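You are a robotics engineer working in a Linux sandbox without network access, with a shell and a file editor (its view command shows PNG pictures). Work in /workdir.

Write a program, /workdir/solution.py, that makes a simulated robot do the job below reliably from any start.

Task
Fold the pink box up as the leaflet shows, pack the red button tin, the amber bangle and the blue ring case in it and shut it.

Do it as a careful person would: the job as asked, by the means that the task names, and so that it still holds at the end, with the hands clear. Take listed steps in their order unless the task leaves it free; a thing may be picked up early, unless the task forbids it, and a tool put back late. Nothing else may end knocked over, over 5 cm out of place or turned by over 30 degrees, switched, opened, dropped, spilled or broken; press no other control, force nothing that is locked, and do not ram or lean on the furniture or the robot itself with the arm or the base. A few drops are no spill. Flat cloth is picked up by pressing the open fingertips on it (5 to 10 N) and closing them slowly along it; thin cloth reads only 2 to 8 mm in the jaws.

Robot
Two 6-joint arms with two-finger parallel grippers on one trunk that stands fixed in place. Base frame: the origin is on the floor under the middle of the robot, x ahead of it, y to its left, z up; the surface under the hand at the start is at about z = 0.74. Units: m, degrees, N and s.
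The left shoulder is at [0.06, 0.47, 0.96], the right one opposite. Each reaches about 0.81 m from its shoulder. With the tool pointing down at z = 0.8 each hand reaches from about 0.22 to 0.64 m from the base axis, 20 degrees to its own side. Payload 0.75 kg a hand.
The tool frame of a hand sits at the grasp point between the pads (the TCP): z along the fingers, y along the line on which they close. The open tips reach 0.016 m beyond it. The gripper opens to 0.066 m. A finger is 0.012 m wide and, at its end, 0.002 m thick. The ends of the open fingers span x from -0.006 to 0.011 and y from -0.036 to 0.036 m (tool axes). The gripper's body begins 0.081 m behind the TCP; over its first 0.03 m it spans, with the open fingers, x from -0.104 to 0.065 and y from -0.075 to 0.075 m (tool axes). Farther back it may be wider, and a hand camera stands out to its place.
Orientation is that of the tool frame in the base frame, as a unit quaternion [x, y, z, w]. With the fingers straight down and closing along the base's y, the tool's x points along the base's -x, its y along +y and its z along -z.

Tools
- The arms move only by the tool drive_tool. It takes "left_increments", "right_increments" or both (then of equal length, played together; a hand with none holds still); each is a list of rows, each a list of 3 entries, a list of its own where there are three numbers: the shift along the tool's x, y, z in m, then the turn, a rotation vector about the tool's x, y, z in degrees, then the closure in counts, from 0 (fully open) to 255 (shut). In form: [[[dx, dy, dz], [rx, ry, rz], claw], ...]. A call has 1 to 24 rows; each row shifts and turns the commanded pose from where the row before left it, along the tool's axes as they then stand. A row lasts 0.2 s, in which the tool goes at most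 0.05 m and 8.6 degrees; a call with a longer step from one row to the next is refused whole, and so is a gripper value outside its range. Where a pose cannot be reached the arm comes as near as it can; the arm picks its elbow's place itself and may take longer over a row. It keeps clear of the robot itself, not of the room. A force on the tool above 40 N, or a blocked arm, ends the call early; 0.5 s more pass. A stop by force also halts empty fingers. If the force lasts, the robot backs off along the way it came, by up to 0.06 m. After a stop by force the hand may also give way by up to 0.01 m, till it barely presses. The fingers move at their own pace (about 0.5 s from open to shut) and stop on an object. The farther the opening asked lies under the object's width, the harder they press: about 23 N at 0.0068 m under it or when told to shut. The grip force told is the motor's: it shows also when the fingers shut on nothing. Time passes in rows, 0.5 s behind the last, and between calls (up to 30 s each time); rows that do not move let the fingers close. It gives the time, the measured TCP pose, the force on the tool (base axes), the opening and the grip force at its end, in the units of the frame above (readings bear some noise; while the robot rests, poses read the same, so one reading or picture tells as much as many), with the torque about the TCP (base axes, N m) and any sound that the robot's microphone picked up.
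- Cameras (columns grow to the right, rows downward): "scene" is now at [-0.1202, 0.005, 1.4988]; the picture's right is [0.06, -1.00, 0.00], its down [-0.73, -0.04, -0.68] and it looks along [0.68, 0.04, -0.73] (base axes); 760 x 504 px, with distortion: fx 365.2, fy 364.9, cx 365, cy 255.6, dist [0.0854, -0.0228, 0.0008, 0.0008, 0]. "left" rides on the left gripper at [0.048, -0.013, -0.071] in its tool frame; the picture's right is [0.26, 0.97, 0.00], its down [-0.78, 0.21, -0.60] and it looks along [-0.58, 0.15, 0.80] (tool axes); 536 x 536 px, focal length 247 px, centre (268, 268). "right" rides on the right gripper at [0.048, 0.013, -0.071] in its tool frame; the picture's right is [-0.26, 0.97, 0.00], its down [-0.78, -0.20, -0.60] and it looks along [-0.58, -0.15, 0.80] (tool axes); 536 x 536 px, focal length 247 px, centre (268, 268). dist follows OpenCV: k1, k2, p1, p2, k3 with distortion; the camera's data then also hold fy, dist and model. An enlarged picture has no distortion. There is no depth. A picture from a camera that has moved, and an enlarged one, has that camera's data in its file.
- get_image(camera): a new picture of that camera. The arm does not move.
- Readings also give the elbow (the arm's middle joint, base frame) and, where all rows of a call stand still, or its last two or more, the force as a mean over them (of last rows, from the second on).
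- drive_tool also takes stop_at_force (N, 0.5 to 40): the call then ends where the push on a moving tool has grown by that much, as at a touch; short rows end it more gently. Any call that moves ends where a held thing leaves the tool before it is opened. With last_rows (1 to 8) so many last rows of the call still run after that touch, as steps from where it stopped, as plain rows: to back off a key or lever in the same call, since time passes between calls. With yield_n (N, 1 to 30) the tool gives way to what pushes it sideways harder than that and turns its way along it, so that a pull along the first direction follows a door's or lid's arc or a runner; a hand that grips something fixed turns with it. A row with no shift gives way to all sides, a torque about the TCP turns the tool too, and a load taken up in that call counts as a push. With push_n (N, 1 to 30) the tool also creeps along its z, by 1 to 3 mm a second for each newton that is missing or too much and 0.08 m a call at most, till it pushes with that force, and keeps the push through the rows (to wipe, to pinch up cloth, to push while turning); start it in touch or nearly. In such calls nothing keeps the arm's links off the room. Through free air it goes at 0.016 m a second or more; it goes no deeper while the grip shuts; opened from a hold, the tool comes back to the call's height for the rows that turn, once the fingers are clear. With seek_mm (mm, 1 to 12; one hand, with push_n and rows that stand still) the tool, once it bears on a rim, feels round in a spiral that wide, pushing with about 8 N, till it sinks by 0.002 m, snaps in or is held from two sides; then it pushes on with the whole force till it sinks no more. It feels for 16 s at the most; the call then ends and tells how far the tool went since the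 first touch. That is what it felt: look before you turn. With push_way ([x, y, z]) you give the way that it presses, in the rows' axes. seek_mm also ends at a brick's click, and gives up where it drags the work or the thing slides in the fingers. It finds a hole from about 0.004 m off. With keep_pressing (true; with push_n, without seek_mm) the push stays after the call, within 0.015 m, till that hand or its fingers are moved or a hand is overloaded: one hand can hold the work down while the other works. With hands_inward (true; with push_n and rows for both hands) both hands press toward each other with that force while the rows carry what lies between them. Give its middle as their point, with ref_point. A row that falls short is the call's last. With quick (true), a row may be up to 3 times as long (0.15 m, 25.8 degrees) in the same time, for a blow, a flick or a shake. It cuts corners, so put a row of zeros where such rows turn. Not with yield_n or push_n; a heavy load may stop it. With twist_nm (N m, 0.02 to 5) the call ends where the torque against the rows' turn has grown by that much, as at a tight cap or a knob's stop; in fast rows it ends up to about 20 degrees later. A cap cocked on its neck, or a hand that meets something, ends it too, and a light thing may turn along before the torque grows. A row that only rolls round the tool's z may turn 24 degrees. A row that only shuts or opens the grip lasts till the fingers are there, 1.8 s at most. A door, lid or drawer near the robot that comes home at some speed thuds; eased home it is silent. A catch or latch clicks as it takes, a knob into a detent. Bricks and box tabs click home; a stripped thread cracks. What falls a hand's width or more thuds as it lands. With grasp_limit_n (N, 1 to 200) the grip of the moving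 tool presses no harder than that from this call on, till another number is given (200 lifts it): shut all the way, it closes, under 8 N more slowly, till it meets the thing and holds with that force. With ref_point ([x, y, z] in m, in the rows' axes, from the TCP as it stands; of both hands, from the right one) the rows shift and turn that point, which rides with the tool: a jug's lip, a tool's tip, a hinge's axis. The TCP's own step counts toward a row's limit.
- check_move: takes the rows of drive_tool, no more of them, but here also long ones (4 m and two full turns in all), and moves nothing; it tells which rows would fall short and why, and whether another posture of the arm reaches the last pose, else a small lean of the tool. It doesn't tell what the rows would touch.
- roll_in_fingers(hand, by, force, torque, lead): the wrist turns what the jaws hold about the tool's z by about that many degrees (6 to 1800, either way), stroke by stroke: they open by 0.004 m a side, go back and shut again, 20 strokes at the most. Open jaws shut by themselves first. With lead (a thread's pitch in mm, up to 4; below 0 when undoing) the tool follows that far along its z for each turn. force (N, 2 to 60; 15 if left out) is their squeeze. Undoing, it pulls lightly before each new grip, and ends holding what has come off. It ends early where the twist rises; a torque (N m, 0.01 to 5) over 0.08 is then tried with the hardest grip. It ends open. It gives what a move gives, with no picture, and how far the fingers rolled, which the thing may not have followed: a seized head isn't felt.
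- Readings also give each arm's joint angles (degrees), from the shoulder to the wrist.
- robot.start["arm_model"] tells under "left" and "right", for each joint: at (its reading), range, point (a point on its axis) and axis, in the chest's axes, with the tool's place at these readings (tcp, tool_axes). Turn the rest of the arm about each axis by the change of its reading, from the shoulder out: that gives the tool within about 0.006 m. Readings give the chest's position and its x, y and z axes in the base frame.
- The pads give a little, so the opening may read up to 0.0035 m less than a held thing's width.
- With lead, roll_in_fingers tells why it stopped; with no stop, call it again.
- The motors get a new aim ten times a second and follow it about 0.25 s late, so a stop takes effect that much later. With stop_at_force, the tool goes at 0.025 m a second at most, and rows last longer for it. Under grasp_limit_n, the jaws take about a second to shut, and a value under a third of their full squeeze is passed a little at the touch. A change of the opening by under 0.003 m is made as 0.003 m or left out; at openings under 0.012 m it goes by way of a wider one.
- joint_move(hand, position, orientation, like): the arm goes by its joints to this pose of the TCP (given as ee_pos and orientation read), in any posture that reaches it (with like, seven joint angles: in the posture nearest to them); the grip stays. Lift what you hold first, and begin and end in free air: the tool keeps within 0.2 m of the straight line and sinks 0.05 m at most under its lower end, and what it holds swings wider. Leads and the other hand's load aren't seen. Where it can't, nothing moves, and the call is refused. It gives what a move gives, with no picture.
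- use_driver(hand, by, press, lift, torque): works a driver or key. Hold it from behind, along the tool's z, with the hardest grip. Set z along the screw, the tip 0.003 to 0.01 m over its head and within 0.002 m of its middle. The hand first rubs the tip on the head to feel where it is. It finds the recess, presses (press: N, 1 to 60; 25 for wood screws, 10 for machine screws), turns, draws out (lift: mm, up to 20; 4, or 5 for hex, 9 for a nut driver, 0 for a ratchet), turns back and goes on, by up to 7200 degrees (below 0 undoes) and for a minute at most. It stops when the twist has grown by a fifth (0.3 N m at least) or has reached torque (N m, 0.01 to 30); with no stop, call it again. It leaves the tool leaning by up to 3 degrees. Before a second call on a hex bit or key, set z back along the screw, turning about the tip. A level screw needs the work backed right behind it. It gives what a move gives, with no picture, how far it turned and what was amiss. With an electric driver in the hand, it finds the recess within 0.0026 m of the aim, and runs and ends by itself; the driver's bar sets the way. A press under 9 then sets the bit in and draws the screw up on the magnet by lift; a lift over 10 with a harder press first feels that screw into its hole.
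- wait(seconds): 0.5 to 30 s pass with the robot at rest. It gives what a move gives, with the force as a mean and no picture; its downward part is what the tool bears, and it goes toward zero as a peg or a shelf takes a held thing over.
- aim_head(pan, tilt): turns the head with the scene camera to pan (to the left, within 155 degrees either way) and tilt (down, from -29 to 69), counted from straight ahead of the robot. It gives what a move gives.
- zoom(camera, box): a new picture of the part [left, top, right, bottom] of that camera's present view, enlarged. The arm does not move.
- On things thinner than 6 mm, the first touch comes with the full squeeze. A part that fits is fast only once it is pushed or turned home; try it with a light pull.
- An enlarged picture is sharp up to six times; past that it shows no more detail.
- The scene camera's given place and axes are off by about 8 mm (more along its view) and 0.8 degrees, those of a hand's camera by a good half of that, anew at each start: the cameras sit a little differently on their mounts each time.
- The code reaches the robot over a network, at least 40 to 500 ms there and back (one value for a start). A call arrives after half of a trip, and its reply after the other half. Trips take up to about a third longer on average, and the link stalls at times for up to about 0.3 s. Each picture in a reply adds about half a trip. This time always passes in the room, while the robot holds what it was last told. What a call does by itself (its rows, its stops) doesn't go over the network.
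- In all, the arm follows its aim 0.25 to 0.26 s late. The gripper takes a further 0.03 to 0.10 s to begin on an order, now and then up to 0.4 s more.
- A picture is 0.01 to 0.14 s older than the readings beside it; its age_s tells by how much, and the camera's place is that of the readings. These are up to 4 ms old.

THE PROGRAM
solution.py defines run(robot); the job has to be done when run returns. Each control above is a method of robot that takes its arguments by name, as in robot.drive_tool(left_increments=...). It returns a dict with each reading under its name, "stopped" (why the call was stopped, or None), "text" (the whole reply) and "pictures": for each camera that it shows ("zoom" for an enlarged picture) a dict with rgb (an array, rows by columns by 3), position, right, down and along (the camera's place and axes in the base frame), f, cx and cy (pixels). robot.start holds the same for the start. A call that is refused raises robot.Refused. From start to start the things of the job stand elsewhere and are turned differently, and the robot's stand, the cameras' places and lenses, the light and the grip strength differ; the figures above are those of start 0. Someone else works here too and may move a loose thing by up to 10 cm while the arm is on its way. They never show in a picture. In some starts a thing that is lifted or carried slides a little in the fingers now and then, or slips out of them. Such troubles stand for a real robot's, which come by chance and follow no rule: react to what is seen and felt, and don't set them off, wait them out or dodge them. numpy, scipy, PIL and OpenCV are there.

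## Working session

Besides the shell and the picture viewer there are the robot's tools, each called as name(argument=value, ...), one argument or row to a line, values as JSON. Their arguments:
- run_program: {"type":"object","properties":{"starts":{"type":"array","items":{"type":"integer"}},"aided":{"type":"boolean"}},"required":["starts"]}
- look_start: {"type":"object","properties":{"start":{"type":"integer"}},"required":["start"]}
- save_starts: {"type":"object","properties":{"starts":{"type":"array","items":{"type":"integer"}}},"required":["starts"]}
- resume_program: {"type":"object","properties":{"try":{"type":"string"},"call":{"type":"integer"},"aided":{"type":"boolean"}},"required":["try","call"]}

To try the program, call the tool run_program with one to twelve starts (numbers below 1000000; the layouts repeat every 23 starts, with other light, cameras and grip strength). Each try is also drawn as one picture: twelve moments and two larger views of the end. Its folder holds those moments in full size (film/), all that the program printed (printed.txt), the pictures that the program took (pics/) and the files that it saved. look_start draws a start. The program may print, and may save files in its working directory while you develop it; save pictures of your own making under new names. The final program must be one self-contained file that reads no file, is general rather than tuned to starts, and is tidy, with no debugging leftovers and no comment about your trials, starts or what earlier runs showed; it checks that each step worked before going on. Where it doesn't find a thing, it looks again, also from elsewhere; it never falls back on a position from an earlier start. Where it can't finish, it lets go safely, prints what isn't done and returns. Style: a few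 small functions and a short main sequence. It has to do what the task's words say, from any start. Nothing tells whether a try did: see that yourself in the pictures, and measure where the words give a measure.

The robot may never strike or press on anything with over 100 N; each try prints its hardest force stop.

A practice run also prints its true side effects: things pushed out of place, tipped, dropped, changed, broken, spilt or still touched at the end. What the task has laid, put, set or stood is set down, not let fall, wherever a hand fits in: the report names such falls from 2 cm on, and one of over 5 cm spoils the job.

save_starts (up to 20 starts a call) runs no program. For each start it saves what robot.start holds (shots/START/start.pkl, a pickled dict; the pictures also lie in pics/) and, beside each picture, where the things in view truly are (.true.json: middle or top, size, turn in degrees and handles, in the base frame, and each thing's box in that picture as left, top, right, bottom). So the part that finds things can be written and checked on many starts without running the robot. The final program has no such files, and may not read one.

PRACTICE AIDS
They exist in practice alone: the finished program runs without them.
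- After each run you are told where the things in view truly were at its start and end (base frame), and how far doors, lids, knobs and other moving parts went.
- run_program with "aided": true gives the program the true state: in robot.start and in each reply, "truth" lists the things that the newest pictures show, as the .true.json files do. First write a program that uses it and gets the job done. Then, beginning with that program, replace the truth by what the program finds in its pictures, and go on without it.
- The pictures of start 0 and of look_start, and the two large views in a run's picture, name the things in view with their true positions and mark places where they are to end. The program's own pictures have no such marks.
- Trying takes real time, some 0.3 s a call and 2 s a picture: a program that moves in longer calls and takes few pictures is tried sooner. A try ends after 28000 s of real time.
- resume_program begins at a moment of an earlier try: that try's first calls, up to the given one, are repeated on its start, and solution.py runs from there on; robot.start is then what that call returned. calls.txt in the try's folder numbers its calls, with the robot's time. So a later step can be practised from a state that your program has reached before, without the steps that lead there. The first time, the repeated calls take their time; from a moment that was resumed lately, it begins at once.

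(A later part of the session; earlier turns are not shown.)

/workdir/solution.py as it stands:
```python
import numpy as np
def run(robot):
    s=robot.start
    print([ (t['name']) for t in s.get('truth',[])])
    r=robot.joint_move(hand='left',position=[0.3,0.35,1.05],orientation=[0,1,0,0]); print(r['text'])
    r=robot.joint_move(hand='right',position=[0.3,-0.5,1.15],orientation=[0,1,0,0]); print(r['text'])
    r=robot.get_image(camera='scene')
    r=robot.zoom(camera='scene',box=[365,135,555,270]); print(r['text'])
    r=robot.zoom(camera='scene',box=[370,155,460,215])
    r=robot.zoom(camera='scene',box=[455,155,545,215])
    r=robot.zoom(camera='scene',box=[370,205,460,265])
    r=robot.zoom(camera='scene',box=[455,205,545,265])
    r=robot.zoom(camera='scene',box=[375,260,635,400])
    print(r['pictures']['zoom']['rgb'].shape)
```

View /workdir/pics/leaf.png

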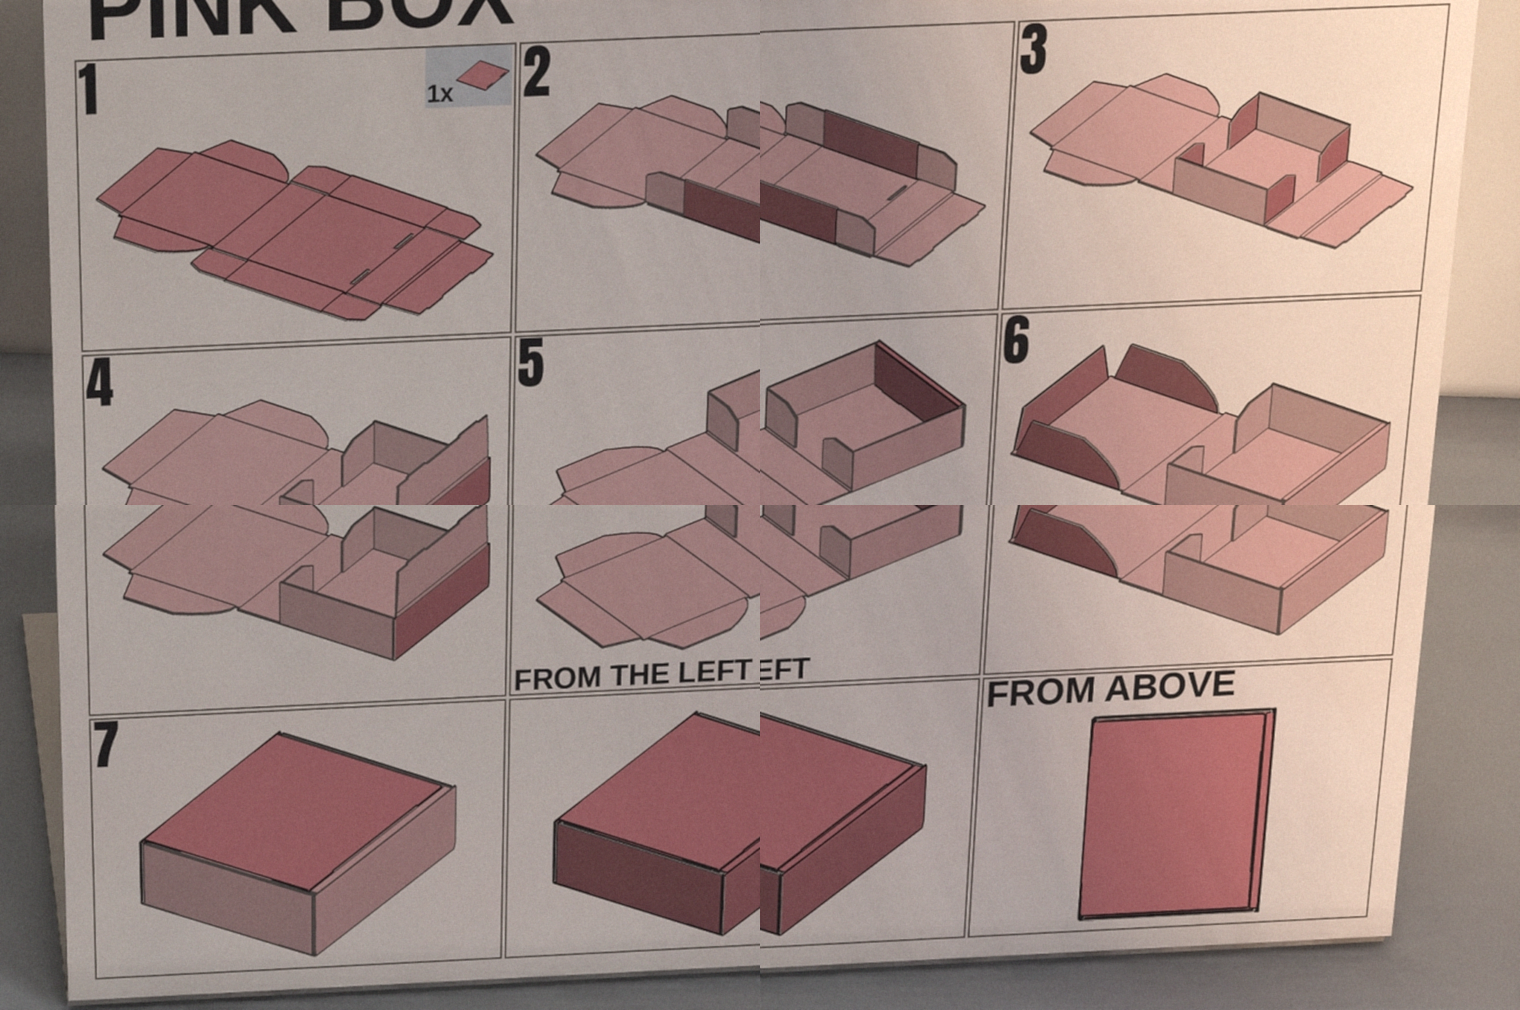

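View /workdir/runs/002_start0/pics/009_zoom.png

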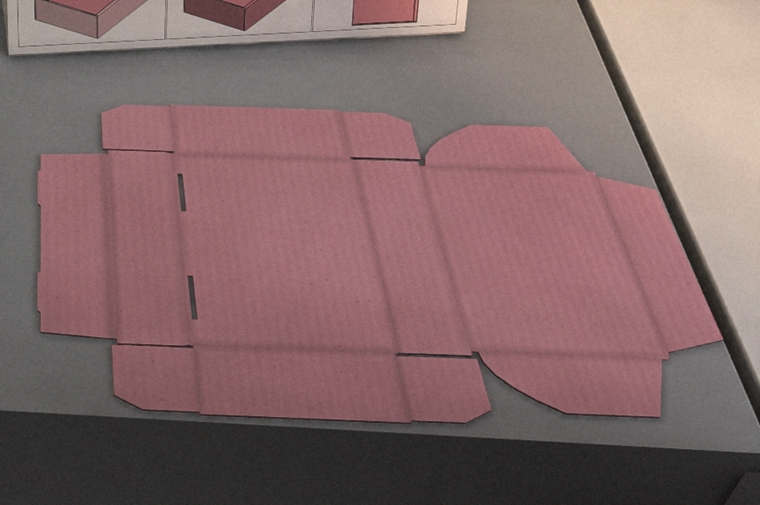

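```bash
cd /workdir; python3 -c "
import importlib
for m in ['matplotlib','numba','skimage','sklearn','torch']:
    try: importlib.import_module(m); print(m,'yes')
    except Exception as e: print(m,'no')
"; which gcc g++; mkdir -p dev; cat > dev/lib0.py <<'E'
import numpy as np, cv2, time, pickle
from scipy.spatial.transform import Rotation as Rot
np.set_printoptions(precision=4, suppress=True, linewidth=160)
def unit(v):
    v=np.asarray(v,float); return v/np.linalg.norm(v)
def rot(axis,deg): return Rot.from_rotvec(unit(axis)*np.radians(deg)).as_matrix()
DOWN=np.diag([-1.,1,-1])
def pose(r,h): return np.array(r[h+'_ee_pos'],float), Rot.from_quat(r[h+'_orientation']).as_matrix()
def rows_between(p0,R0,p1,R1,claw,step=0.03,turn=7.5,n=None):
    w=Rot.from_matrix(R0.T@R1).as_rotvec()
    n=n or max(1,int(np.ceil(max(np.linalg.norm(p1-p0)/step,np.degrees(np.linalg.norm(w))/turn))))
    out=[];R=R0
    for i in range(n):
        out.append([list(map(float,R.T@(p1-p0)/n)),list(map(float,np.degrees(w)/n)),int(claw)])
        R=R@Rot.from_rotvec(w/n).as_matrix()
    return out
def show(r,h,tag=''):
    p,R=pose(r,h)
    print(tag,h[0],'t',r['time_s'],p,'z',R[:,2].round(3),'F',r[h+'_force'],'op',r[h+'_opening'],r[h+'_gripper_force'],r['stopped'] or '')
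E
cat dev/lib0.py - > solution.py <<'E'
def run(robot):
    r=robot.joint_move(hand='left',position=[0.3,0.35,1.05],orientation=[0,1,0,0])
    r=robot.joint_move(hand='right',position=[0.36,-0.2,0.80],orientation=[0,1,0,0]); show(r,'right')
    Z=[[0,0,0],[0,0,0],255]
    t=time.time()
    r=robot.drive_tool(right_increments=[Z]*3); print(r['text']); print(r.keys(), list(r['pictures'])); print(time.time()-t)
    for i in range(2):
        r=robot.drive_tool(right_increments=[Z]); show(r,'right','noop')
    for d in [0.002,0.002,0.002,-0.002,-0.002,-0.002,-0.002]:
        r=robot.drive_tool(right_increments=[[[d,0,0],[0,0,0],255]]); show(r,'right',f'x{d}')
    for d in [0.03,0.004,0.004,0.004,0.004,0.004,0.004,0.004,0,-0.004,-0.004,-0.004,-0.004,-0.004,-0.01]:
        r=robot.drive_tool(right_increments=[[[0,0,d],[0,0,0],255]]); show(r,'right',f'z{d}')
    r=robot.drive_tool(right_increments=[[[0,0,0.003],[0,0,0],255]]*12,stop_at_force=4); print(r['text'])
    r=robot.drive_tool(right_increments=[Z]*4,push_n=6,keep_pressing=True); print(r['text'])
    r=robot.zoom(camera='scene',box=[400,230,560,370])
    print(robot.check_move(right_increments=[[[0,0,-0.1],[0,0,0],255],[[0,0.6,0],[0,0,0],255]]))
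E
```

```text
matplotlib no
numba no
skimage no
sklearn no
torch nowhich: no gcc in (/usr/local/sbin:/usr/local/bin:/usr/sbin:/usr/bin:/sbin:/bin)
which: no g++ in (/usr/local/sbin:/usr/local/bin:/usr/sbin:/usr/bin:/sbin:/bin)
```

run_program(
  starts=[0],
  aided=true,
)

```text
start 0: the program ran to its end; ended at 33 s after 31 calls; force stops 1, the hardest at 45 N; side effects: flat box is still touched; picture: runs/003_start0/film.png
truly, at the start (base frame, m): pink box middle [0.363, -0.201, 0.741], turned -179.0 degrees; red button tin middle [0.335, 0.09, 0.749], turned -156.0 degrees; pink box inside top [0.363, -0.202, 0.742], turned -179.0 degrees; amber bangle middle [0.491, 0.152, 0.749], turned -136.0 degrees; blue ring case middle [0.355, 0.227, 0.752], turned 24.0 degrees; pink box front wall middle [0.362, -0.099, 0.741], turned to -0.0 degrees (shut 90.0, open 0.0); pink box wall top middle [0.361, -0.069, 0.741], turned to -0.0 degrees (shut 90.0, open 0.0); pink box right front ear middle [0.249, -0.1, 0.741], turned to -0.0 degrees (shut 90.0, open 0.0); pink box inner wall middle [0.361, -0.041, 0.741], turned to -0.0 degrees (shut 90.0, open 0.0); pink box right side middle [0.251, -0.202, 0.741], turned to -0.0 degrees (shut 90.0, open 0.0); pink box left front ear middle [0.474, -0.097, 0.741], turned to -0.0 degrees (shut 90.0, open 0.0); pink box left side middle [0.476, -0.199, 0.741], turned to -0.0 degrees (shut 90.0, open 0.0); pink box back wall middle [0.365, -0.303, 0.741], turned to -0.0 degrees (shut 90.0, open 0.0); pink box right back ear middle [0.253, -0.304, 0.741], turned to 0.0 degrees (shut 90.0, open 0.0); pink box left back ear middle [0.477, -0.3, 0.741], turned to 0.0 degrees (shut 90.0, open 0.0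); pink box lid middle [0.366, -0.4, 0.741], turned to 0.0 degrees (shut 90.0, open 0.0)
truly, at the end (base frame, m): pink box middle [0.365, -0.198, 0.741], turned -179.0 degrees; red button tin middle [0.335, 0.09, 0.749], turned -156.0 degrees; pink box inside top [0.365, -0.199, 0.742], turned -179.0 degrees; amber bangle middle [0.491, 0.152, 0.749], turned -136.0 degrees; blue ring case middle [0.355, 0.227, 0.752], turned 24.0 degrees; pink box front wall middle [0.364, -0.095, 0.741], turned to 0.0 degrees (shut 90.0, open 0.0); pink box back wall middle [0.367, -0.3, 0.741], turned to 0.0 degrees (shut 90.0, open 0.0); pink box right side middle [0.253, -0.199, 0.741], turned to 0.0 degrees (shut 90.0, open 0.0); pink box left side middle [0.478, -0.196, 0.741], turned to 0.0 degrees (shut 90.0, open 0.0); pink box wall top middle [0.363, -0.066, 0.741], turned to 0.0 degrees (shut 90.0, open 0.0); pink box right front ear middle [0.251, -0.097, 0.741], turned to 0.0 degrees (shut 90.0, open 0.0); pink box right back ear middle [0.255, -0.301, 0.741], turned to 0.0 degrees (shut 90.0, open 0.0); pink box left front ear middle [0.476, -0.094, 0.741], turned to 0.0 degrees (shut 90.0, open 0.0); pink box left back ear middle [0.479, -0.297, 0.741], turned to 0.0 degrees (shut 90.0, open 0.0); pink box inner wall middle [0.363, -0.038, 0.741], turned to 0.0 degrees (shut 90.0, open 0.0); pink box lid middle [0.368, -0.397, 0.741], turned to -0.0 degrees (shut 90.0, open 0.0)
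truly, parts that move: pink box front wall turns from 90 (shut) to 0 (open) degrees: -0 at the start, -0 to -0 on the way, 0 at the end; pink box wall top turns from 90 (shut) to 0 (open) degrees: -0 at the start, -0 to -0 on the way, 0 at the end; pink box right front ear turns from 90 (shut) to 0 (open) degrees: -0 at the start, -0 to -0 on the way, 0 at the end; pink box inner wall turns from 90 (shut) to 0 (open) degrees: -0 at the start, -0 to -0 on the way, 0 at the end; pink box right side turns from 90 (shut) to 0 (open) degrees: -0 at the start, -0 to -0 on the way, 0 at the end; pink box left front ear turns from 90 (shut) to 0 (open) degrees: -0 at the start, -0 to -0 on the way, 0 at the end; pink box left side turns from 90 (shut) to 0 (open) degrees: -0 at the start, -0 to -0 on the way, 0 at the end; pink box back wall turns from 90 (shut) to 0 (open) degrees: -0 at the start, -0 to -0 on the way, 0 at the end
': 'amber bangle', 'centre': [0.491, 0.152, 0.749], 'size': [0.058, 0.058, 0.018], 'yaw': -136.0, 'tilt': 0, 'foot_top_z': [0.74, 0.758]}, {'name': 'blue ring case', 'centre': [0.355, 0.227, 0.752], 'size': [0.045, 0.045, 0.024], 'yaw': 24.0, 'tilt': 0, 'foot_top_z': [0.74, 0.764]}, {'name': 'pink box front wall', 'centre': [0.364, -0.095, 0.741], 'moves': 'turns', 'axis': [1.0, 0.02, 0.0], 'pivot': [0.364, -0.122, 0.741], 'now': 0.0, 'shut_open': [90.0, 0.0]}, {'name': 'pink box back wall', 'centre': [0.367, -0.3, 0.741], 'moves': 'turns', 'axis': [-1.0, -0.02, 0.0], 'pivot': [0.367, -0.273, 0.741], 'now': 0.0, 'shut_open': [90.0, 0.0]}, {'name': 'pink box right side', 'centre': [0.253, -0.199, 0.741], 'moves': 'turns', 'axis': [-0.02, 1.0, 0.0], 'pivot': [0.279, -0.199, 0.741], 'now': 0.0, 'shut_open': [90.0, 0.0]}, {'name': 'pink box left side',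 'centre': [0.478, -0.196, 0.741], 'moves': 'turns', 'axis': [0.02, -1.0, 0.0], 'pivot': [0.452, -0.196, 0.741], 'now': 0.0, 'shut_open': [90.0, 0.0]}, {'name': 'pink box wall top', 'centre': [0.363, -0.066, 0.741], 'moves': 'turns', 'axis': [1.0, 0.02, 0.0], 'pivot': [0.363, -0.069, 0.741], 'now': 0.0, 'shut_open': [90.0, 0.0]}, {'name': 'pink box right front ear', 'centre': [0.251, -0.097, 0.741], 'handles': [[0.255, -0.075, 0.741]], 'moves': 'turns', 'axis': [1.0, 0.02, 0.0], 'pivot': [0.251, -0.127, 0.741], 'now': 0.0, 'shut_open': [90.0, 0.0]}, {'name': 'pink box right back ear', 'centre': [0.255, -0.301, 0.741], 'handles': [[0.259, -0.323, 0.741]], 'moves': 'turns', 'axis': [-1.0, -0.02, 0.0], 'pivot': [0.253, -0.272, 0.741], 'now': 0.0, 'shut_open': [90.0, 0.0]}, {'name': 'pink box left front ear', 'centre': [0.476, -0.094, 0.741], 'handles': [[0.465, -0.071, 0.741]], 'moves': 'turns', 'axis': [1.0, 0.02, 0.0], 'pivot': [0.477, -0.123, 0.741], 'now': 0.0, 'shut_open': [90.0, 0.0]}, {'name': 'pink box left back ear', 'centre': [0.479, -0.297, 0.741], 'handles': [[0.469, -0.319, 0.741]], 'moves': 'turns', 'axis': [-1.0, -0.02, 0.0], 'pivot': [0.48, -0.268, 0.741], 'now': 0.0, 'shut_open': [90.0, 0.0]}, {'name': 'pink box inner wall', 'centre': [0.363, -0.038, 0.741], 'handles': [[0.363, -0.02, 0.741]], 'moves': 'turns', 'axis': [1.0, 0.02, 0.0], 'pivot': [0.363, -0.064, 0.741], 'now': 0.0, 'shut_open': [90.0, 0.0]}, {'name': 'pink box lid', 'centre': [0.368, -0.397, 0.741], 'moves': 'turns', 'axis': [-1.0, -0.02, 0.0], 'pivot': [0.367, -0.326, 0.741], 'now': -0.0, 'shut_open': [90.0, 0.0]}], 'pictures': {}}
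```

```bash
cd /workdir; cut -c1-330 runs/003_start0/printed.txt | grep -v "^left_\|^chest\|^head"; ls runs/003_start0/pics | tr '\n' ' ' | cut -c1-400
```

```text
 r t 3.1 [ 0.3586 -0.2001  0.7985] z [-0.002 -0.004 -1.   ] F [0.0, 0.2, 1.2] op 0.0661 0.1 
time_s: 4.8
right_ee_pos: [0.3576, -0.201, 0.7966]
right_orientation: [-0.002, 1.0, -0.003, -0.004]
right_force: [-0.7, 0.8, 0.1]
right_mean force: [-0.28, -0.03, 0.69]
right_moment: [-0.03, 0.03, 0.01]
right_opening: 0.0
right_gripper_force: 18.3
right_joint angles: [42.1, 26.1, 0.0, 107.4, 0.1, 47.0, 41.7]
right_elbow: [0.1979, -0.3459, 1.203]
right joints allow a turn about the tool's z of: [130.0, -210.0]
dict_keys(['stopped', 'text', 'time_s', 'left_ee_pos', 'left_orientation', 'left_force', 'left_mean force', 'left_moment', 'left_opening', 'left_gripper_force', 'left_joint angles', 'left_elbow', 'right_ee_pos', 'right_orientation', 'right_force', 'right_mean force', 'right_moment', 'right_opening', 'right_gripper_force', 'right
0.6400775909423828
noop r t 5.7 [ 0.3575 -0.2011  0.7965] z [-0.008 -0.006 -1.   ] F [-0.3, -0.4, 0.6] op 0.0 17.7 
noop r t 6.6 [ 0.3575 -0.2011  0.7964] z [-0.008 -0.006 -1.   ] F [0.2, 0.0, 1.5] op 0.0 18.1 
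x0.002 r t 7.6 [ 0.3567 -0.2017  0.796 ] z [-0.008 -0.008 -1.   ] F [1.4, 1.8, 0.3] op 0.0 18.1 
x0.002 r t 8.5 [ 0.3549 -0.2029  0.7945] z [-0.012 -0.008 -1.   ] F [1.1, 1.2, -0.1] op 0.0 17.9 
x0.002 r t 9.4 [ 0.3526 -0.2027  0.7931] z [-0.014 -0.012 -1.   ] F [0.8, 1.0, 0.0] op 0.0 18.1 
x-0.002 r t 10.3 [ 0.3525 -0.2027  0.7931] z [-0.014 -0.012 -1.   ] F [0.4, 0.8, -0.6] op 0.0 18.0 
x-0.002 r t 11.2 [ 0.3527 -0.2028  0.7931] z [-0.014 -0.01  -1.   ] F [-2.2, -0.2, 0.5] op 0.0 18.3 
x-0.002 r t 12.1 [ 0.3553 -0.2027  0.7944] z [-0.01  -0.008 -1.   ] F [-1.1, -0.8, 0.4] op 0.0 18.0 
x-0.002 r t 13.0 [ 0.3577 -0.2028  0.7953] z [-0.008 -0.008 -1.   ] F [-2.9, -1.5, 0.6] op 0.0 18.0 
z0.03 r t 14.1 [ 0.3597 -0.2014  0.7683] z [-0.004 -0.004 -1.   ] F [0.0, 0.1, 0.2] op 0.0 18.2 
z0.004 r t 15.0 [ 0.3594 -0.2018  0.7635] z [-0.006 -0.006 -1.   ] F [0.6, 0.9, 0.8] op 0.0 17.7 
z0.004 r t 15.9 [ 0.3593 -0.2017  0.7601] z [-0.006 -0.006 -1.   ] F [0.3, -0.8, 0.8] op 0.0 18.0 
z0.004 r t 16.8 [ 0.3595 -0.2018  0.7584] z [-0.006 -0.004 -1.   ] F [-1.6, -2.5, 11.6] op 0.0 18.0 
z0.004 r t 17.8 [ 0.3597 -0.2017  0.7584] z [-0.004 -0.004 -1.   ] F [-4.1, -5.1, 20.3] op 0.0 18.1 
z0.004 r t 18.7 [ 0.3604 -0.2013  0.7582] z [-0.002 -0.002 -1.   ] F [-8.8, -8.6, 31.0] op 0.0 18.2 
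z0.004 r t 20.0 [ 0.3616 -0.2007  0.7585] z [ 0.006  0.002 -1.   ] F [0.7, 0.8, 0.1] op 0.0 0.0 stopped in row 1 (right hand): the force on the tool passed its limit at 45 N (the readings are from after the stop); the commanded pose is now the measured one
z0.004 r t 21.2 [ 0.3627 -0.1997  0.7584] z [ 0.01   0.006 -1.   ] F [-0.8, -0.7, 2.4] op 0.0 0.1 
z0 r t 22.1 [ 0.3627 -0.1997  0.7584] z [ 0.01   0.006 -1.   ] F [0.3, -0.1, 6.1] op 0.0 0.1 
z-0.004 r t 23.0 [ 0.3626 -0.1997  0.7584] z [ 0.01   0.006 -1.   ] F [0.6, -0.3, 1.1] op 0.0 0.2 
z-0.004 r t 23.9 [ 0.3606 -0.2015  0.7585] z [ 0.    -0.004 -1.   ] F [0.8, 1.4, -2.2] op 0.0 0.0 
z-0.004 r t 24.9 [ 0.3594 -0.2022  0.7598] z [-0.006 -0.008 -1.   ] F [1.1, 0.8, -1.4] op 0.0 0.2 
z-0.004 r t 25.8 [ 0.3596 -0.202   0.7643] z [-0.004 -0.004 -1.   ] F [1.1, 1.6, -2.6] op 0.0 0.1 
z-0.004 r t 26.8 [ 0.3595 -0.2025  0.7673] z [-0.006 -0.008 -1.   ] F [2.4, 2.3, -2.7] op 0.0 0.0 
z-0.01 r t 27.6 [ 0.3589 -0.2029  0.7776] z [-0.006 -0.008 -1.   ] F [1.1, 2.0, -2.3] op 0.0 0.1 
time_s: 30.8
right_ee_pos: [0.3616, -0.2004, 0.7586]
right_orientation: [-0.003, 1.0, 0.002, 0.004]
right_force: [-1.1, -1.6, 1.2]
right_moment: [0.08, -0.1, 0.01]
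right_opening: 0.0
right_gripper_force: 0.4
right_joint angles: [41.8, 31.4, 0.0, 107.7, -0.2, 40.5, 41.6]
right_elbow: [0.2141, -0.3322, 1.185]
right joints allow a turn about the tool's z of: [130.0, -210.0]
stops so far: 1, the hardest at 45 N
stopped in row 12 (right hand): the force on the tool changed by as much as was asked; the commanded pose now lies on the row's line, as far along as the tool got
time_s: 32.3
right_ee_pos: [0.3619, -0.2002, 0.7585]
right_orientation: [-0.003, 1.0, 0.002, 0.004]
right_force: [-5.3, -4.5, 12.8]
right_mean force: [-3.2, -2.31, 7.76]
right_still pressing with: 6
right_moment: [-0.11, 0.24, 0.02]
right_opening: 0.0003
right_gripper_force: 1.2
right_joint angles: [41.8, 31.4, 0.0, 107.7, -0.1, 40.4, 41.6]
right_elbow: [0.2141, -0.3322, 1.185]
right joints allow a turn about the tool's z of: [130.0, -210.0]
stops so far: 1, the hardest at 45 N
{'stopped': None, 'text': 'right hand would fall short: row 2 (row 2: joint 2 at its end (1 is at the shoulder); short by 0.352 m and 0.0 degrees; no clear posture reaches the last pose from here)', 'right hand would fall short': 'row 2 (row 2: joint 2 at its end (1 is at the shoulder); short by 0.352 m and 0.0 degrees; no clear
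000_left.json 000_left.png 000_right.json 000_right.png 000_scene.json 000_scene.png 035_zoom.json 035_zoom.png 
```

```bash
cd /workdir; cat > dev/lib1.py <<'E'
LOG=open('log.txt','w')
def log(*a):
    print(*a,file=LOG); LOG.flush()
def show(r,h,tag=''):
    p,R=pose(r,h)
    log(tag,h[0],'t',r['time_s'],p,'z',R[:,2].round(3),'F',r[h+'_force'],'op',r[h+'_opening'],r[h+'_gripper_force'],r['stopped'] or '')
def quat(R): return list(map(float,Rot.from_matrix(R).as_quat()))
def frame(z,y):
    z=unit(z); y=unit(np.array(y,float)-z*np.dot(y,z)); return np.column_stack([np.cross(y,z),y,z])
def project(cam,P):
    d=np.atleast_2d(P)-cam['position']; w=d@cam['along']; x=d@cam['right']/w; y=d@cam['down']/w
    if cam.get('dist') is not None:
        k1,k2,p1,p2,k3=cam['dist']; r2=x*x+y*y; g=1+k1*r2+k2*r2**2+k3*r2**3
        x,y=x*g+2*p1*x*y+p2*(r2+2*x*x), y*g+p1*(r2+2*y*y)+2*p2*x*y
    return np.stack([cam['f']*x+cam['cx'],cam.get('fy',cam['f'])*y+cam['cy']],-1)
def zoom_at(robot,cam,name,P,w):
    u,v=project(cam,P)[0]; H,W=cam['rgb'].shape[:2]; h=w*H/W
    u=np.clip(u,w/2,W-w/2); v=np.clip(v,h/2,H-h/2)
    return robot.zoom(camera=name,box=[float(u-w/2),float(v-h/2),float(u+w/2),float(v+h/2)])
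E
cat dev/lib0.py dev/lib1.py - > solution.py <<'E'
def run(robot):
    cam=robot.start['pictures']['scene']
    r=robot.joint_move(hand='left',position=[0.3,0.35,1.05],orientation=[0,1,0,0])
    a=cam['along']; c=cam['position']+0.6*a
    # tool across the view, two sides
    for i,(z,y) in enumerate([(-cam['right'],cam['down']),(-cam['right'],a),(-cam['right'],-cam['down'])]):
        R=frame(z,y)
        try:
            r=robot.joint_move(hand='right',position=list(c+R[:,2]*0.05),orientation=quat(R)); show(r,'right')
        except robot.Refused as e: log(e); continue
        for cl in (0,255):
            r=robot.drive_tool(right_increments=[[[0,0,0],[0,0,0],cl]]*3); show(r,'right')
            p,R=pose(r,'right')
            zoom_at(robot,cam,'scene',p-R[:,2]*0.07,200)
            zoom_at(robot,cam,'scene',p,100)
            if i==0: robot.get_image(camera='right')
E
cat > dev/mont.py <<'E'
import sys,cv2,numpy as np
def mont(files,out,cols=2,w=760):
    ims=[]
    for f in files:
        im=cv2.imread(f) if isinstance(f,str) else f
        im=cv2.resize(im,(w,int(im.shape[0]*w/im.shape[1])),interpolation=cv2.INTER_AREA)
        if isinstance(f,str): cv2.putText(im,f.split('/')[-1][:-4],(4,14),0,0.5,(0,255,255),1)
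        ims.append(im)
    rows=[]
    for i in range(0,len(ims),cols):
        r=ims[i:i+cols]; h=max(x.shape[0] for x in r)
        r=[np.pad(x,((0,h-x.shape[0]),(0,0),(0,0))) for x in r]
        r+= [np.zeros_like(r[0])]*(cols-len(r))
        rows.append(np.hstack(r))
    cv2.imwrite(out,np.vstack(rows))
if __name__=='__main__':
    mont(sys.argv[3:],'/workdir/pics/m.png',int(sys.argv[1]),int(sys.argv[2]))
E
```

```text
(no output)
```

run_program(
  starts=[5],
)

```text
start 5: the program ran to its end; ended at 30 s after 24 calls; force stops 0; side effects: none; picture: runs/004_start5/film.png
truly, at the start (base frame, m): pink box middle [0.416, -0.016, 0.741], turned 178.0 degrees; red button tin middle [0.443, 0.259, 0.749], turned -97.0 degrees; pink box inside top [0.416, -0.017, 0.742], turned 178.0 degrees; amber bangle middle [0.56, 0.279, 0.749], turned -93.0 degrees; blue ring case middle [0.59, 0.191, 0.752], turned 130.0 degrees; pink box right side middle [0.303, -0.012, 0.741], turned to -0.0 degrees (shut 90.0, open 0.0); pink box right back ear middle [0.3, -0.114, 0.741], turned to 0.0 degrees (shut 90.0, open 0.0); pink box inner wall middle [0.421, 0.144, 0.741], turned to -0.0 degrees (shut 90.0, open 0.0); small folded orange t-shirt middle [0.44, 0.485, 0.771], turned -89.0 degrees; pink box wall top middle [0.42, 0.115, 0.741], turned to -0.0 degrees (shut 90.0, open 0.0); pink box right front ear middle [0.307, 0.09, 0.741], turned to -0.0 degrees (shut 90.0, open 0.0); pink box back wall middle [0.412, -0.118, 0.741], turned to -0.0 degrees (shut 90.0, open 0.0); pink box right lid wing middle [0.307, -0.215, 0.741], turned to 0.0 degrees (shut 90.0, open 0.0); small folded blue t-shirt middle [0.443, 0.489, 0.75], turned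 -91.0 degrees; pink box front wall middle [0.419, 0.086, 0.741], turned to -0.0 degrees (shut 90.0, open 0.0); pink box lid middle [0.409, -0.215, 0.741], turned to 0.0 degrees (shut 90.0, open 0.0)
truly, at the end (base frame, m): pink box middle [0.416, -0.016, 0.741], turned 178.0 degrees; red button tin middle [0.443, 0.259, 0.749], turned -97.0 degrees; pink box inside top [0.416, -0.017, 0.742], turned 178.0 degrees; amber bangle middle [0.56, 0.279, 0.749], turned -93.0 degrees; blue ring case middle [0.59, 0.191, 0.752], turned 130.0 degrees; small folded orange t-shirt middle [0.44, 0.485, 0.771], turned -89.0 degrees; pink box right front ear middle [0.307, 0.09, 0.741], turned to -0.0 degrees (shut 90.0, open 0.0); pink box front wall middle [0.419, 0.086, 0.741], turned to -0.0 degrees (shut 90.0, open 0.0); pink box wall top middle [0.42, 0.115, 0.741], turned to -0.0 degrees (shut 90.0, open 0.0); small folded blue t-shirt middle [0.443, 0.489, 0.75], turned -91.0 degrees; pink box right side middle [0.303, -0.012, 0.741], turned to -0.0 degrees (shut 90.0, open 0.0); pink box inner wall middle [0.421, 0.144, 0.741], turned to -0.0 degrees (shut 90.0, open 0.0); pink box right back ear middle [0.3, -0.114, 0.741], turned to 0.0 degrees (shut 90.0, open 0.0); pink box left front ear middle [0.531, 0.083, 0.741], turned to -0.0 degrees (shut 90.0, open 0.0); pink box back wall middle [0.412, -0.118, 0.741], turned to -0.0 degrees (shut 90.0, open 0.0); pink box left side middle [0.528, -0.019, 0.741], turned to -0.0 degrees (shut 90.0, open 0.0)
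truly, parts that move: pink box right side turns from 90 (shut) to 0 (open) degrees: -0 at the start, -0 to -0 on the way, -0 at the end; pink box right back ear turns from 90 (shut) to 0 (open) degrees: 0 at the start, 0 to 0 on the way, 0 at the end; pink box inner wall turns from 90 (shut) to 0 (open) degrees: -0 at the start, -0 to -0 on the way, -0 at the end; pink box wall top turns from 90 (shut) to 0 (open) degrees: -0 at the start, -0 to -0 on the way, -0 at the end; pink box right front ear turns from 90 (shut) to 0 (open) degrees: -0 at the start, -0 to -0 on the way, -0 at the end; pink box back wall turns from 90 (shut) to 0 (open) degrees: -0 at the start, -0 to -0 on the way, -0 at the end; pink box right lid wing turns from 90 (shut) to 0 (open) degrees: 0 at the start, 0 to 0 on the way, 0 at the end; pink box front wall turns from 90 (shut) to 0 (open) degrees: -0 at the start, -0 to -0 on the way, -0 at the end
```

```bash
cd /workdir; d=runs/004_start5; ls $d $d/pics | tr '\n' ' '; cat $d/log.txt; python3 dev/mont.py 2 760 $d/pics/0{03,04,07,08,12,13,15,16}_zoom.png
```

```text
runs/004_start5: calls.txt film film.png log.txt pics printed.txt solution.py  runs/004_start5/pics: 000_left.json 000_left.png 000_right.json 000_right.png 000_scene.json 000_scene.png 005_zoom.json 005_zoom.png 006_zoom.json 006_zoom.png 007_right.json 007_right.png 009_zoom.json 009_zoom.png 011_zoom.json 011_zoom.png 012_right.json 012_right.png 016_zoom.json 016_zoom.png 017_zoom.json 017_zoom.png 019_zoom.json 019_zoom.png 021_zoom.json 021_zoom.png 024_zoom.json 024_zoom.png 026_zoom.json 026_zoom.png 028_zoom.json 028_zoom.png 029_zoom.json 029_zoom.png  r t 5.5 [0.32   0.0962 1.0839] z [-0.091  0.996 -0.022] F [2.1, 2.8, -0.6] op 0.0659 0.0 
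 r t 7.0 [0.3201 0.0961 1.0838] z [-0.091  0.996 -0.022] F [0.5, 1.6, -1.2] op 0.0659 0.0 
 r t 10.4 [0.3214 0.0958 1.0828] z [-0.083  0.996 -0.025] F [1.4, 2.3, -0.3] op 0.0 25.7 
 r t 16.5 [0.3205 0.0954 1.0826] z [-0.085  0.996 -0.027] F [-0.2, 1.1, -0.7] op 0.0 25.9 
 r t 18.3 [0.3215 0.0954 1.0828] z [-0.082  0.996 -0.028] F [0.9, -0.4, -0.6] op 0.0659 0.1 
 r t 21.1 [0.3214 0.0953 1.083 ] z [-0.082  0.996 -0.028] F [0.7, 1.2, -0.1] op 0.0 23.6 
 r t 24.4 [0.3213 0.0951 1.0833] z [-0.08   0.996 -0.026] F [1.2, 0.6, 0.7] op 0.0 23.2 
 r t 26.2 [0.3214 0.0949 1.0833] z [-0.08   0.996 -0.026] F [0.5, 1.6, 0.1] op 0.0655 0.0 
 r t 29.3 [0.3213 0.0948 1.0834] z [-0.082  0.996 -0.026] F [0.0, 2.2, 0.3] op 0.0 23.3 [ WARN:0@0.012] global loadsave.cpp:275 findDecoder imread_('runs/004_start5/pics/003_zoom.png'): can't open/read file: check file path/integrity
Traceback (most recent call last):
  File "/workdir/dev/mont.py", line 17, in <module>
    mont(sys.argv[3:],'/workdir/pics/m.png',int(sys.argv[1]),int(sys.argv[2]))
    ~~~~^^^^^^^^^^^^^^^^^^^^^^^^^^^^^^^^^^^^^^^^^^^^^^^^^^^^^^^^^^^^^^^^^^^^^^
  File "/workdir/dev/mont.py", line 6, in mont
    im=cv2.resize(im,(w,int(im.shape[0]*w/im.shape[1])),interpolation=cv2.INTER_AREA)
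                            ^^^^^^^^
AttributeError: 'NoneType' object has no attribute 'shape'
```

View /workdir/pics/m.png

```text
The path /workdir/pics/m.png does not exist. Please provide a valid path.
```

```bash
cd /workdir; d=runs/004_start5; python3 dev/mont.py 2 760 $d/pics/0{05,06,09,11,16,17}_zoom.png
```

```text
(no output)
```

View /workdir/pics/m.png

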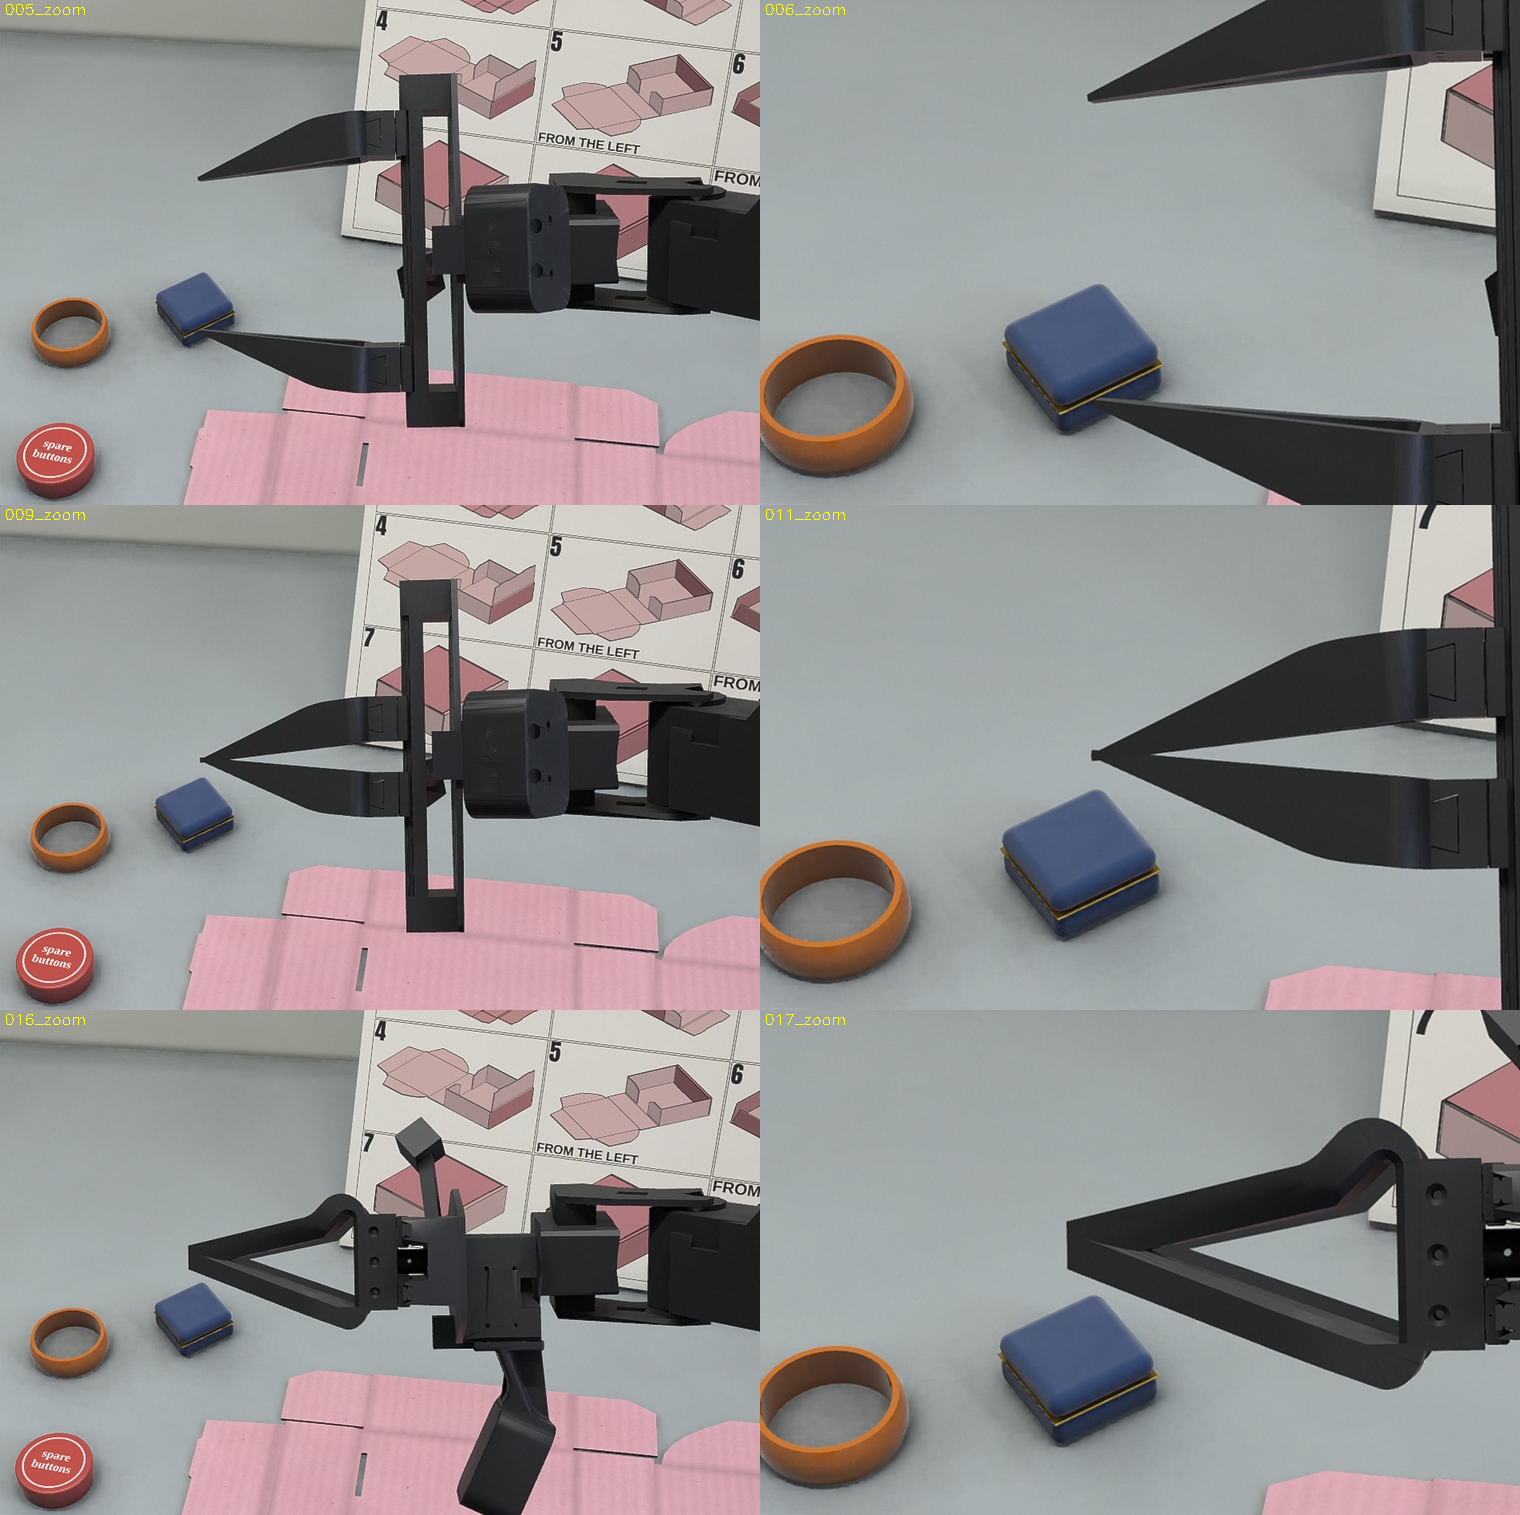

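```bash
cd /workdir; cat > dev/lib2.py <<'E'
TIP=np.array([0,0,0.016])
class Rig:
    def __init__(s,robot):
        s.robot=robot; s.r=robot.start; s.cmd={h:pose(s.r,h) for h in('left','right')}
        s.claw={h:(0 if s.r[h+'_opening']>0.03 else 255) for h in('left','right')}
        s.cam=s.r['pictures'].get('scene'); s.T={}; s.note(s.r)
    def note(s,r):
        s.r=r
        for t in r.get('truth',[]): s.T[t['name'].replace('pink box ','')]=t
        return r
    def jump(s,h,p,R):
        s.note(s.robot.joint_move(hand=h,position=list(map(float,p)),orientation=quat(R))); s.cmd[h]=(np.array(p,float),R)
    def go(s,h,way,step=0.03,turn=7.5,hold=0,**kw):
        rows=[];p0,R0=s.cmd[h];ps=[]
        for w in way:
            p1,R1=np.array(w[0],float),(R0 if w[1] is None else w[1])
            if len(w)>2: s.claw[h]=w[2]
            rows+=rows_between(p0,R0,p1,R1,s.claw[h],step,turn); p0,R0=p1,R1
        rows+=[[[0,0,0],[0,0,0],int(s.claw[h])]]*hold
        for i in range(0,len(rows),24):
            r=s.note(s.robot.drive_tool(**{h+'_increments':rows[i:i+24]},**kw))
            if r['stopped']:
                pm,Rm=pose(r,h)
                s.cmd[h]=(pm,Rm if 'measured one' in r['stopped'] else R0); return r
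        s.cmd[h]=(p0,R0); return r
    def by(s,h,d,**kw): return s.go(h,[(s.cmd[h][0]+d,None)],**kw)
    def grip(s,h,c,**kw): return s.go(h,[(s.cmd[h][0],None,c)],**kw)
    def tip(s,h):
        p,R=pose(s.r,h); return p+R@TIP
    def box(s):
        b=s.T['pink box']; return np.array([*b['centre'][:2],0.74]),rot([0,0,1],b['yaw']+180)
    def ang(s): return {''.join(w[0] for w in k.split()):t['now'] for k,t in s.T.items() if abs(t.get('now',0))>0.5}
    def say(s,tag,h):
        c,B=s.box(); log(f'{tag:10s}',h[0],'tip',(B.T@(s.tip(h)-c)*1000).round(1),'F',(B.T@s.r[h+'_force']).round(1),'op',s.r[h+'_opening'],s.ang(),s.T['pink box']['centre'],s.T['pink box']['yaw'],s.T['pink box']['tilt'],(s.r['stopped'] or '')[:60])
    def zoom(s,P,w=130): return s.note(zoom_at(s.robot,s.cam,'scene',P,w))
    def shot(s,c): return s.note(s.robot.get_image(camera=c))['pictures'][c]
def lean(deg,toward,y):
    t=np.array([*toward,0.]); a=np.radians(deg)
    return frame(unit(t)*np.sin(a)+np.array([0,0,-np.cos(a)]),y)
E
cat > dev/mk.sh <<'E'
#!/bin/bash
cat /workdir/dev/lib0.py /workdir/dev/lib1.py /workdir/dev/lib2.py - > /workdir/solution.py
E
chmod +x dev/mk.sh; dev/mk.sh <<'E'
def run(robot):
    g=Rig(robot); c,B=g.box()
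    W=lambda u,v,z: c+B@np.array([u,v,z])
    g.grip('left',255); g.grip('right',255)
    g.jump('right',[0.3,-0.25,0.95],frame([0,0,-1],[1,0,0]))
    R=B@lean(40,(0,-1),[1,0,0])
    R=B@lean(40,(0,-1),[0,1,0])
    g.jump('left',W(0.0,0.06,0.05)-R@TIP,R); g.say('above','left')
    g.by('left',[0,0,-0.06],step=0.005,stop_at_force=4); g.say('touch','left')
    g.by('left',[0,0,-0.004]); g.say('press','left')
    for tilt in (0,25,45):
        c,B=g.box()
        R=B@lean(tilt,(1,0),[1,0,0])
        g.jump('right',W(-0.15,-0.04,0.04)-R@TIP,R); g.say(f'tilt{tilt}','right')
        g.by('right',[0,0,-0.05],step=0.005,stop_at_force=3); g.say('touch','right')
        g.zoom(W(-0.1,-0.02,0),110)
        for i in range(12):
            g.by('right',B@[0.002,0,0]); g.say('slide','right')
            if (B.T@g.r['right_force'])[0]<-7: break
        g.shot('right')
        for i in range(8):
            g.by('right',B@[0.0003*i,0,0.003]); g.say('lift','right')
        g.zoom(W(-0.1,-0.02,0),110)
        g.by('right',B@[-0.02,0,0.01]);  g.by('right',B@[0,0,0.04]); g.say('off','right')
E
```

```text
(no output)
```

run_program(
  starts=[5],
  aided=true,
)

```text
start 5: the program crashed; ended at 41 s after 34 calls; force stops 0; side effects: flat box is still touched; picture: runs/005_start5/film.png
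truly, at the start (base frame, m): pink box middle [0.416, -0.016, 0.741], turned 178.0 degrees; red button tin middle [0.443, 0.259, 0.749], turned -97.0 degrees; pink box inside top [0.416, -0.017, 0.742], turned 178.0 degrees; amber bangle middle [0.56, 0.279, 0.749], turned -93.0 degrees; blue ring case middle [0.59, 0.191, 0.752], turned 130.0 degrees; pink box right side middle [0.303, -0.012, 0.741], turned to -0.0 degrees (shut 90.0, open 0.0); pink box right back ear middle [0.3, -0.114, 0.741], turned to 0.0 degrees (shut 90.0, open 0.0); pink box inner wall middle [0.421, 0.144, 0.741], turned to -0.0 degrees (shut 90.0, open 0.0); small folded orange t-shirt middle [0.44, 0.485, 0.771], turned -89.0 degrees; pink box wall top middle [0.42, 0.115, 0.741], turned to -0.0 degrees (shut 90.0, open 0.0); pink box right front ear middle [0.307, 0.09, 0.741], turned to -0.0 degrees (shut 90.0, open 0.0); pink box back wall middle [0.412, -0.118, 0.741], turned to -0.0 degrees (shut 90.0, open 0.0); pink box right lid wing middle [0.307, -0.215, 0.741], turned to 0.0 degrees (shut 90.0, open 0.0); small folded blue t-shirt middle [0.443, 0.489, 0.75], turned -91.0 degrees; pink box front wall middle [0.419, 0.086, 0.741], turned to -0.0 degrees (shut 90.0, open 0.0); pink box lid middle [0.409, -0.215, 0.741], turned to 0.0 degrees (shut 90.0, open 0.0)
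truly, at the end (base frame, m): pink box middle [0.416, -0.017, 0.741], turned 178.0 degrees; red button tin middle [0.443, 0.259, 0.749], turned -97.0 degrees; pink box inside top [0.416, -0.018, 0.742], turned 178.0 degrees; amber bangle middle [0.56, 0.279, 0.749], turned -93.0 degrees; blue ring case middle [0.59, 0.191, 0.752], turned 130.0 degrees; pink box front wall middle [0.42, 0.085, 0.741], turned to 0.0 degrees (shut 90.0, open 0.0); pink box wall top middle [0.421, 0.114, 0.741], turned to -0.0 degrees (shut 90.0, open 0.0); pink box inner wall middle [0.421, 0.143, 0.741], turned to -0.0 degrees (shut 90.0, open 0.0); pink box right side middle [0.304, -0.013, 0.741], turned to -0.0 degrees (shut 90.0, open 0.0); pink box right back ear middle [0.301, -0.115, 0.741], turned to 0.0 degrees (shut 90.0, open 0.0); pink box right front ear middle [0.307, 0.089, 0.741], turned to 0.0 degrees (shut 90.0, open 0.0); pink box left front ear middle [0.532, 0.081, 0.741], turned to 0.0 degrees (shut 90.0, open 0.0); pink box left side middle [0.529, -0.021, 0.741], turned to 0.0 degrees (shut 90.0, open 0.0); pink box back wall middle [0.413, -0.119, 0.741], turned to -0.0 degrees (shut 90.0, open 0.0); pink box right lid wing middle [0.308, -0.217, 0.741], turned to 0.0 degrees (shut 90.0, open 0.0); pink box lid middle [0.41, -0.216, 0.741], turned to 0.0 degrees (shut 90.0, open 0.0)
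truly, parts that move: pink box right side turns from 90 (shut) to 0 (open) degrees: -0 at the start, -0 to -0 on the way, -0 at the end; pink box right back ear turns from 90 (shut) to 0 (open) degrees: 0 at the start, 0 to 0 on the way, 0 at the end; pink box inner wall turns from 90 (shut) to 0 (open) degrees: -0 at the start, -0 to -0 on the way, -0 at the end; pink box wall top turns from 90 (shut) to 0 (open) degrees: -0 at the start, -0 to -0 on the way, -0 at the end; pink box right front ear turns from 90 (shut) to 0 (open) degrees: -0 at the start, -0 to -0 on the way, 0 at the end; pink box back wall turns from 90 (shut) to 0 (open) degrees: -0 at the start, -0 to -0 on the way, -0 at the end; pink box right lid wing turns from 90 (shut) to 0 (open) degrees: 0 at the start, 0 to 0 on the way, 0 at the end; pink box front wall turns from 90 (shut) to 0 (open) degrees: -0 at the start, -0 to -0 on the way, 0 at the end
Traceback (most recent call last):
  File "solution.py", line 91, in run
    g.jump('right',W(-0.15,-0.04,0.04)-R@TIP,R); g.say(f'tilt{tilt}','right')
    ~~~~~~^^^^^^^^^^^^^^^^^^^^^^^^^^^^^^^^^^^^^
  File "solution.py", line 50, in jump
    s.note(s.robot.joint_move(hand=h,position=list(map(float,p)),orientation=quat(R))); s.cmd[h]=(np.array(p,float),R)
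           ~~~~~~~~~~~~~~~~~~^^^^^^^^^^^^^^^^^^^^^^^^^^^^^^^^^^^^^^^^^^^^^^^^^^^^^^^^
Refused: it found no way there; nothing moved
```

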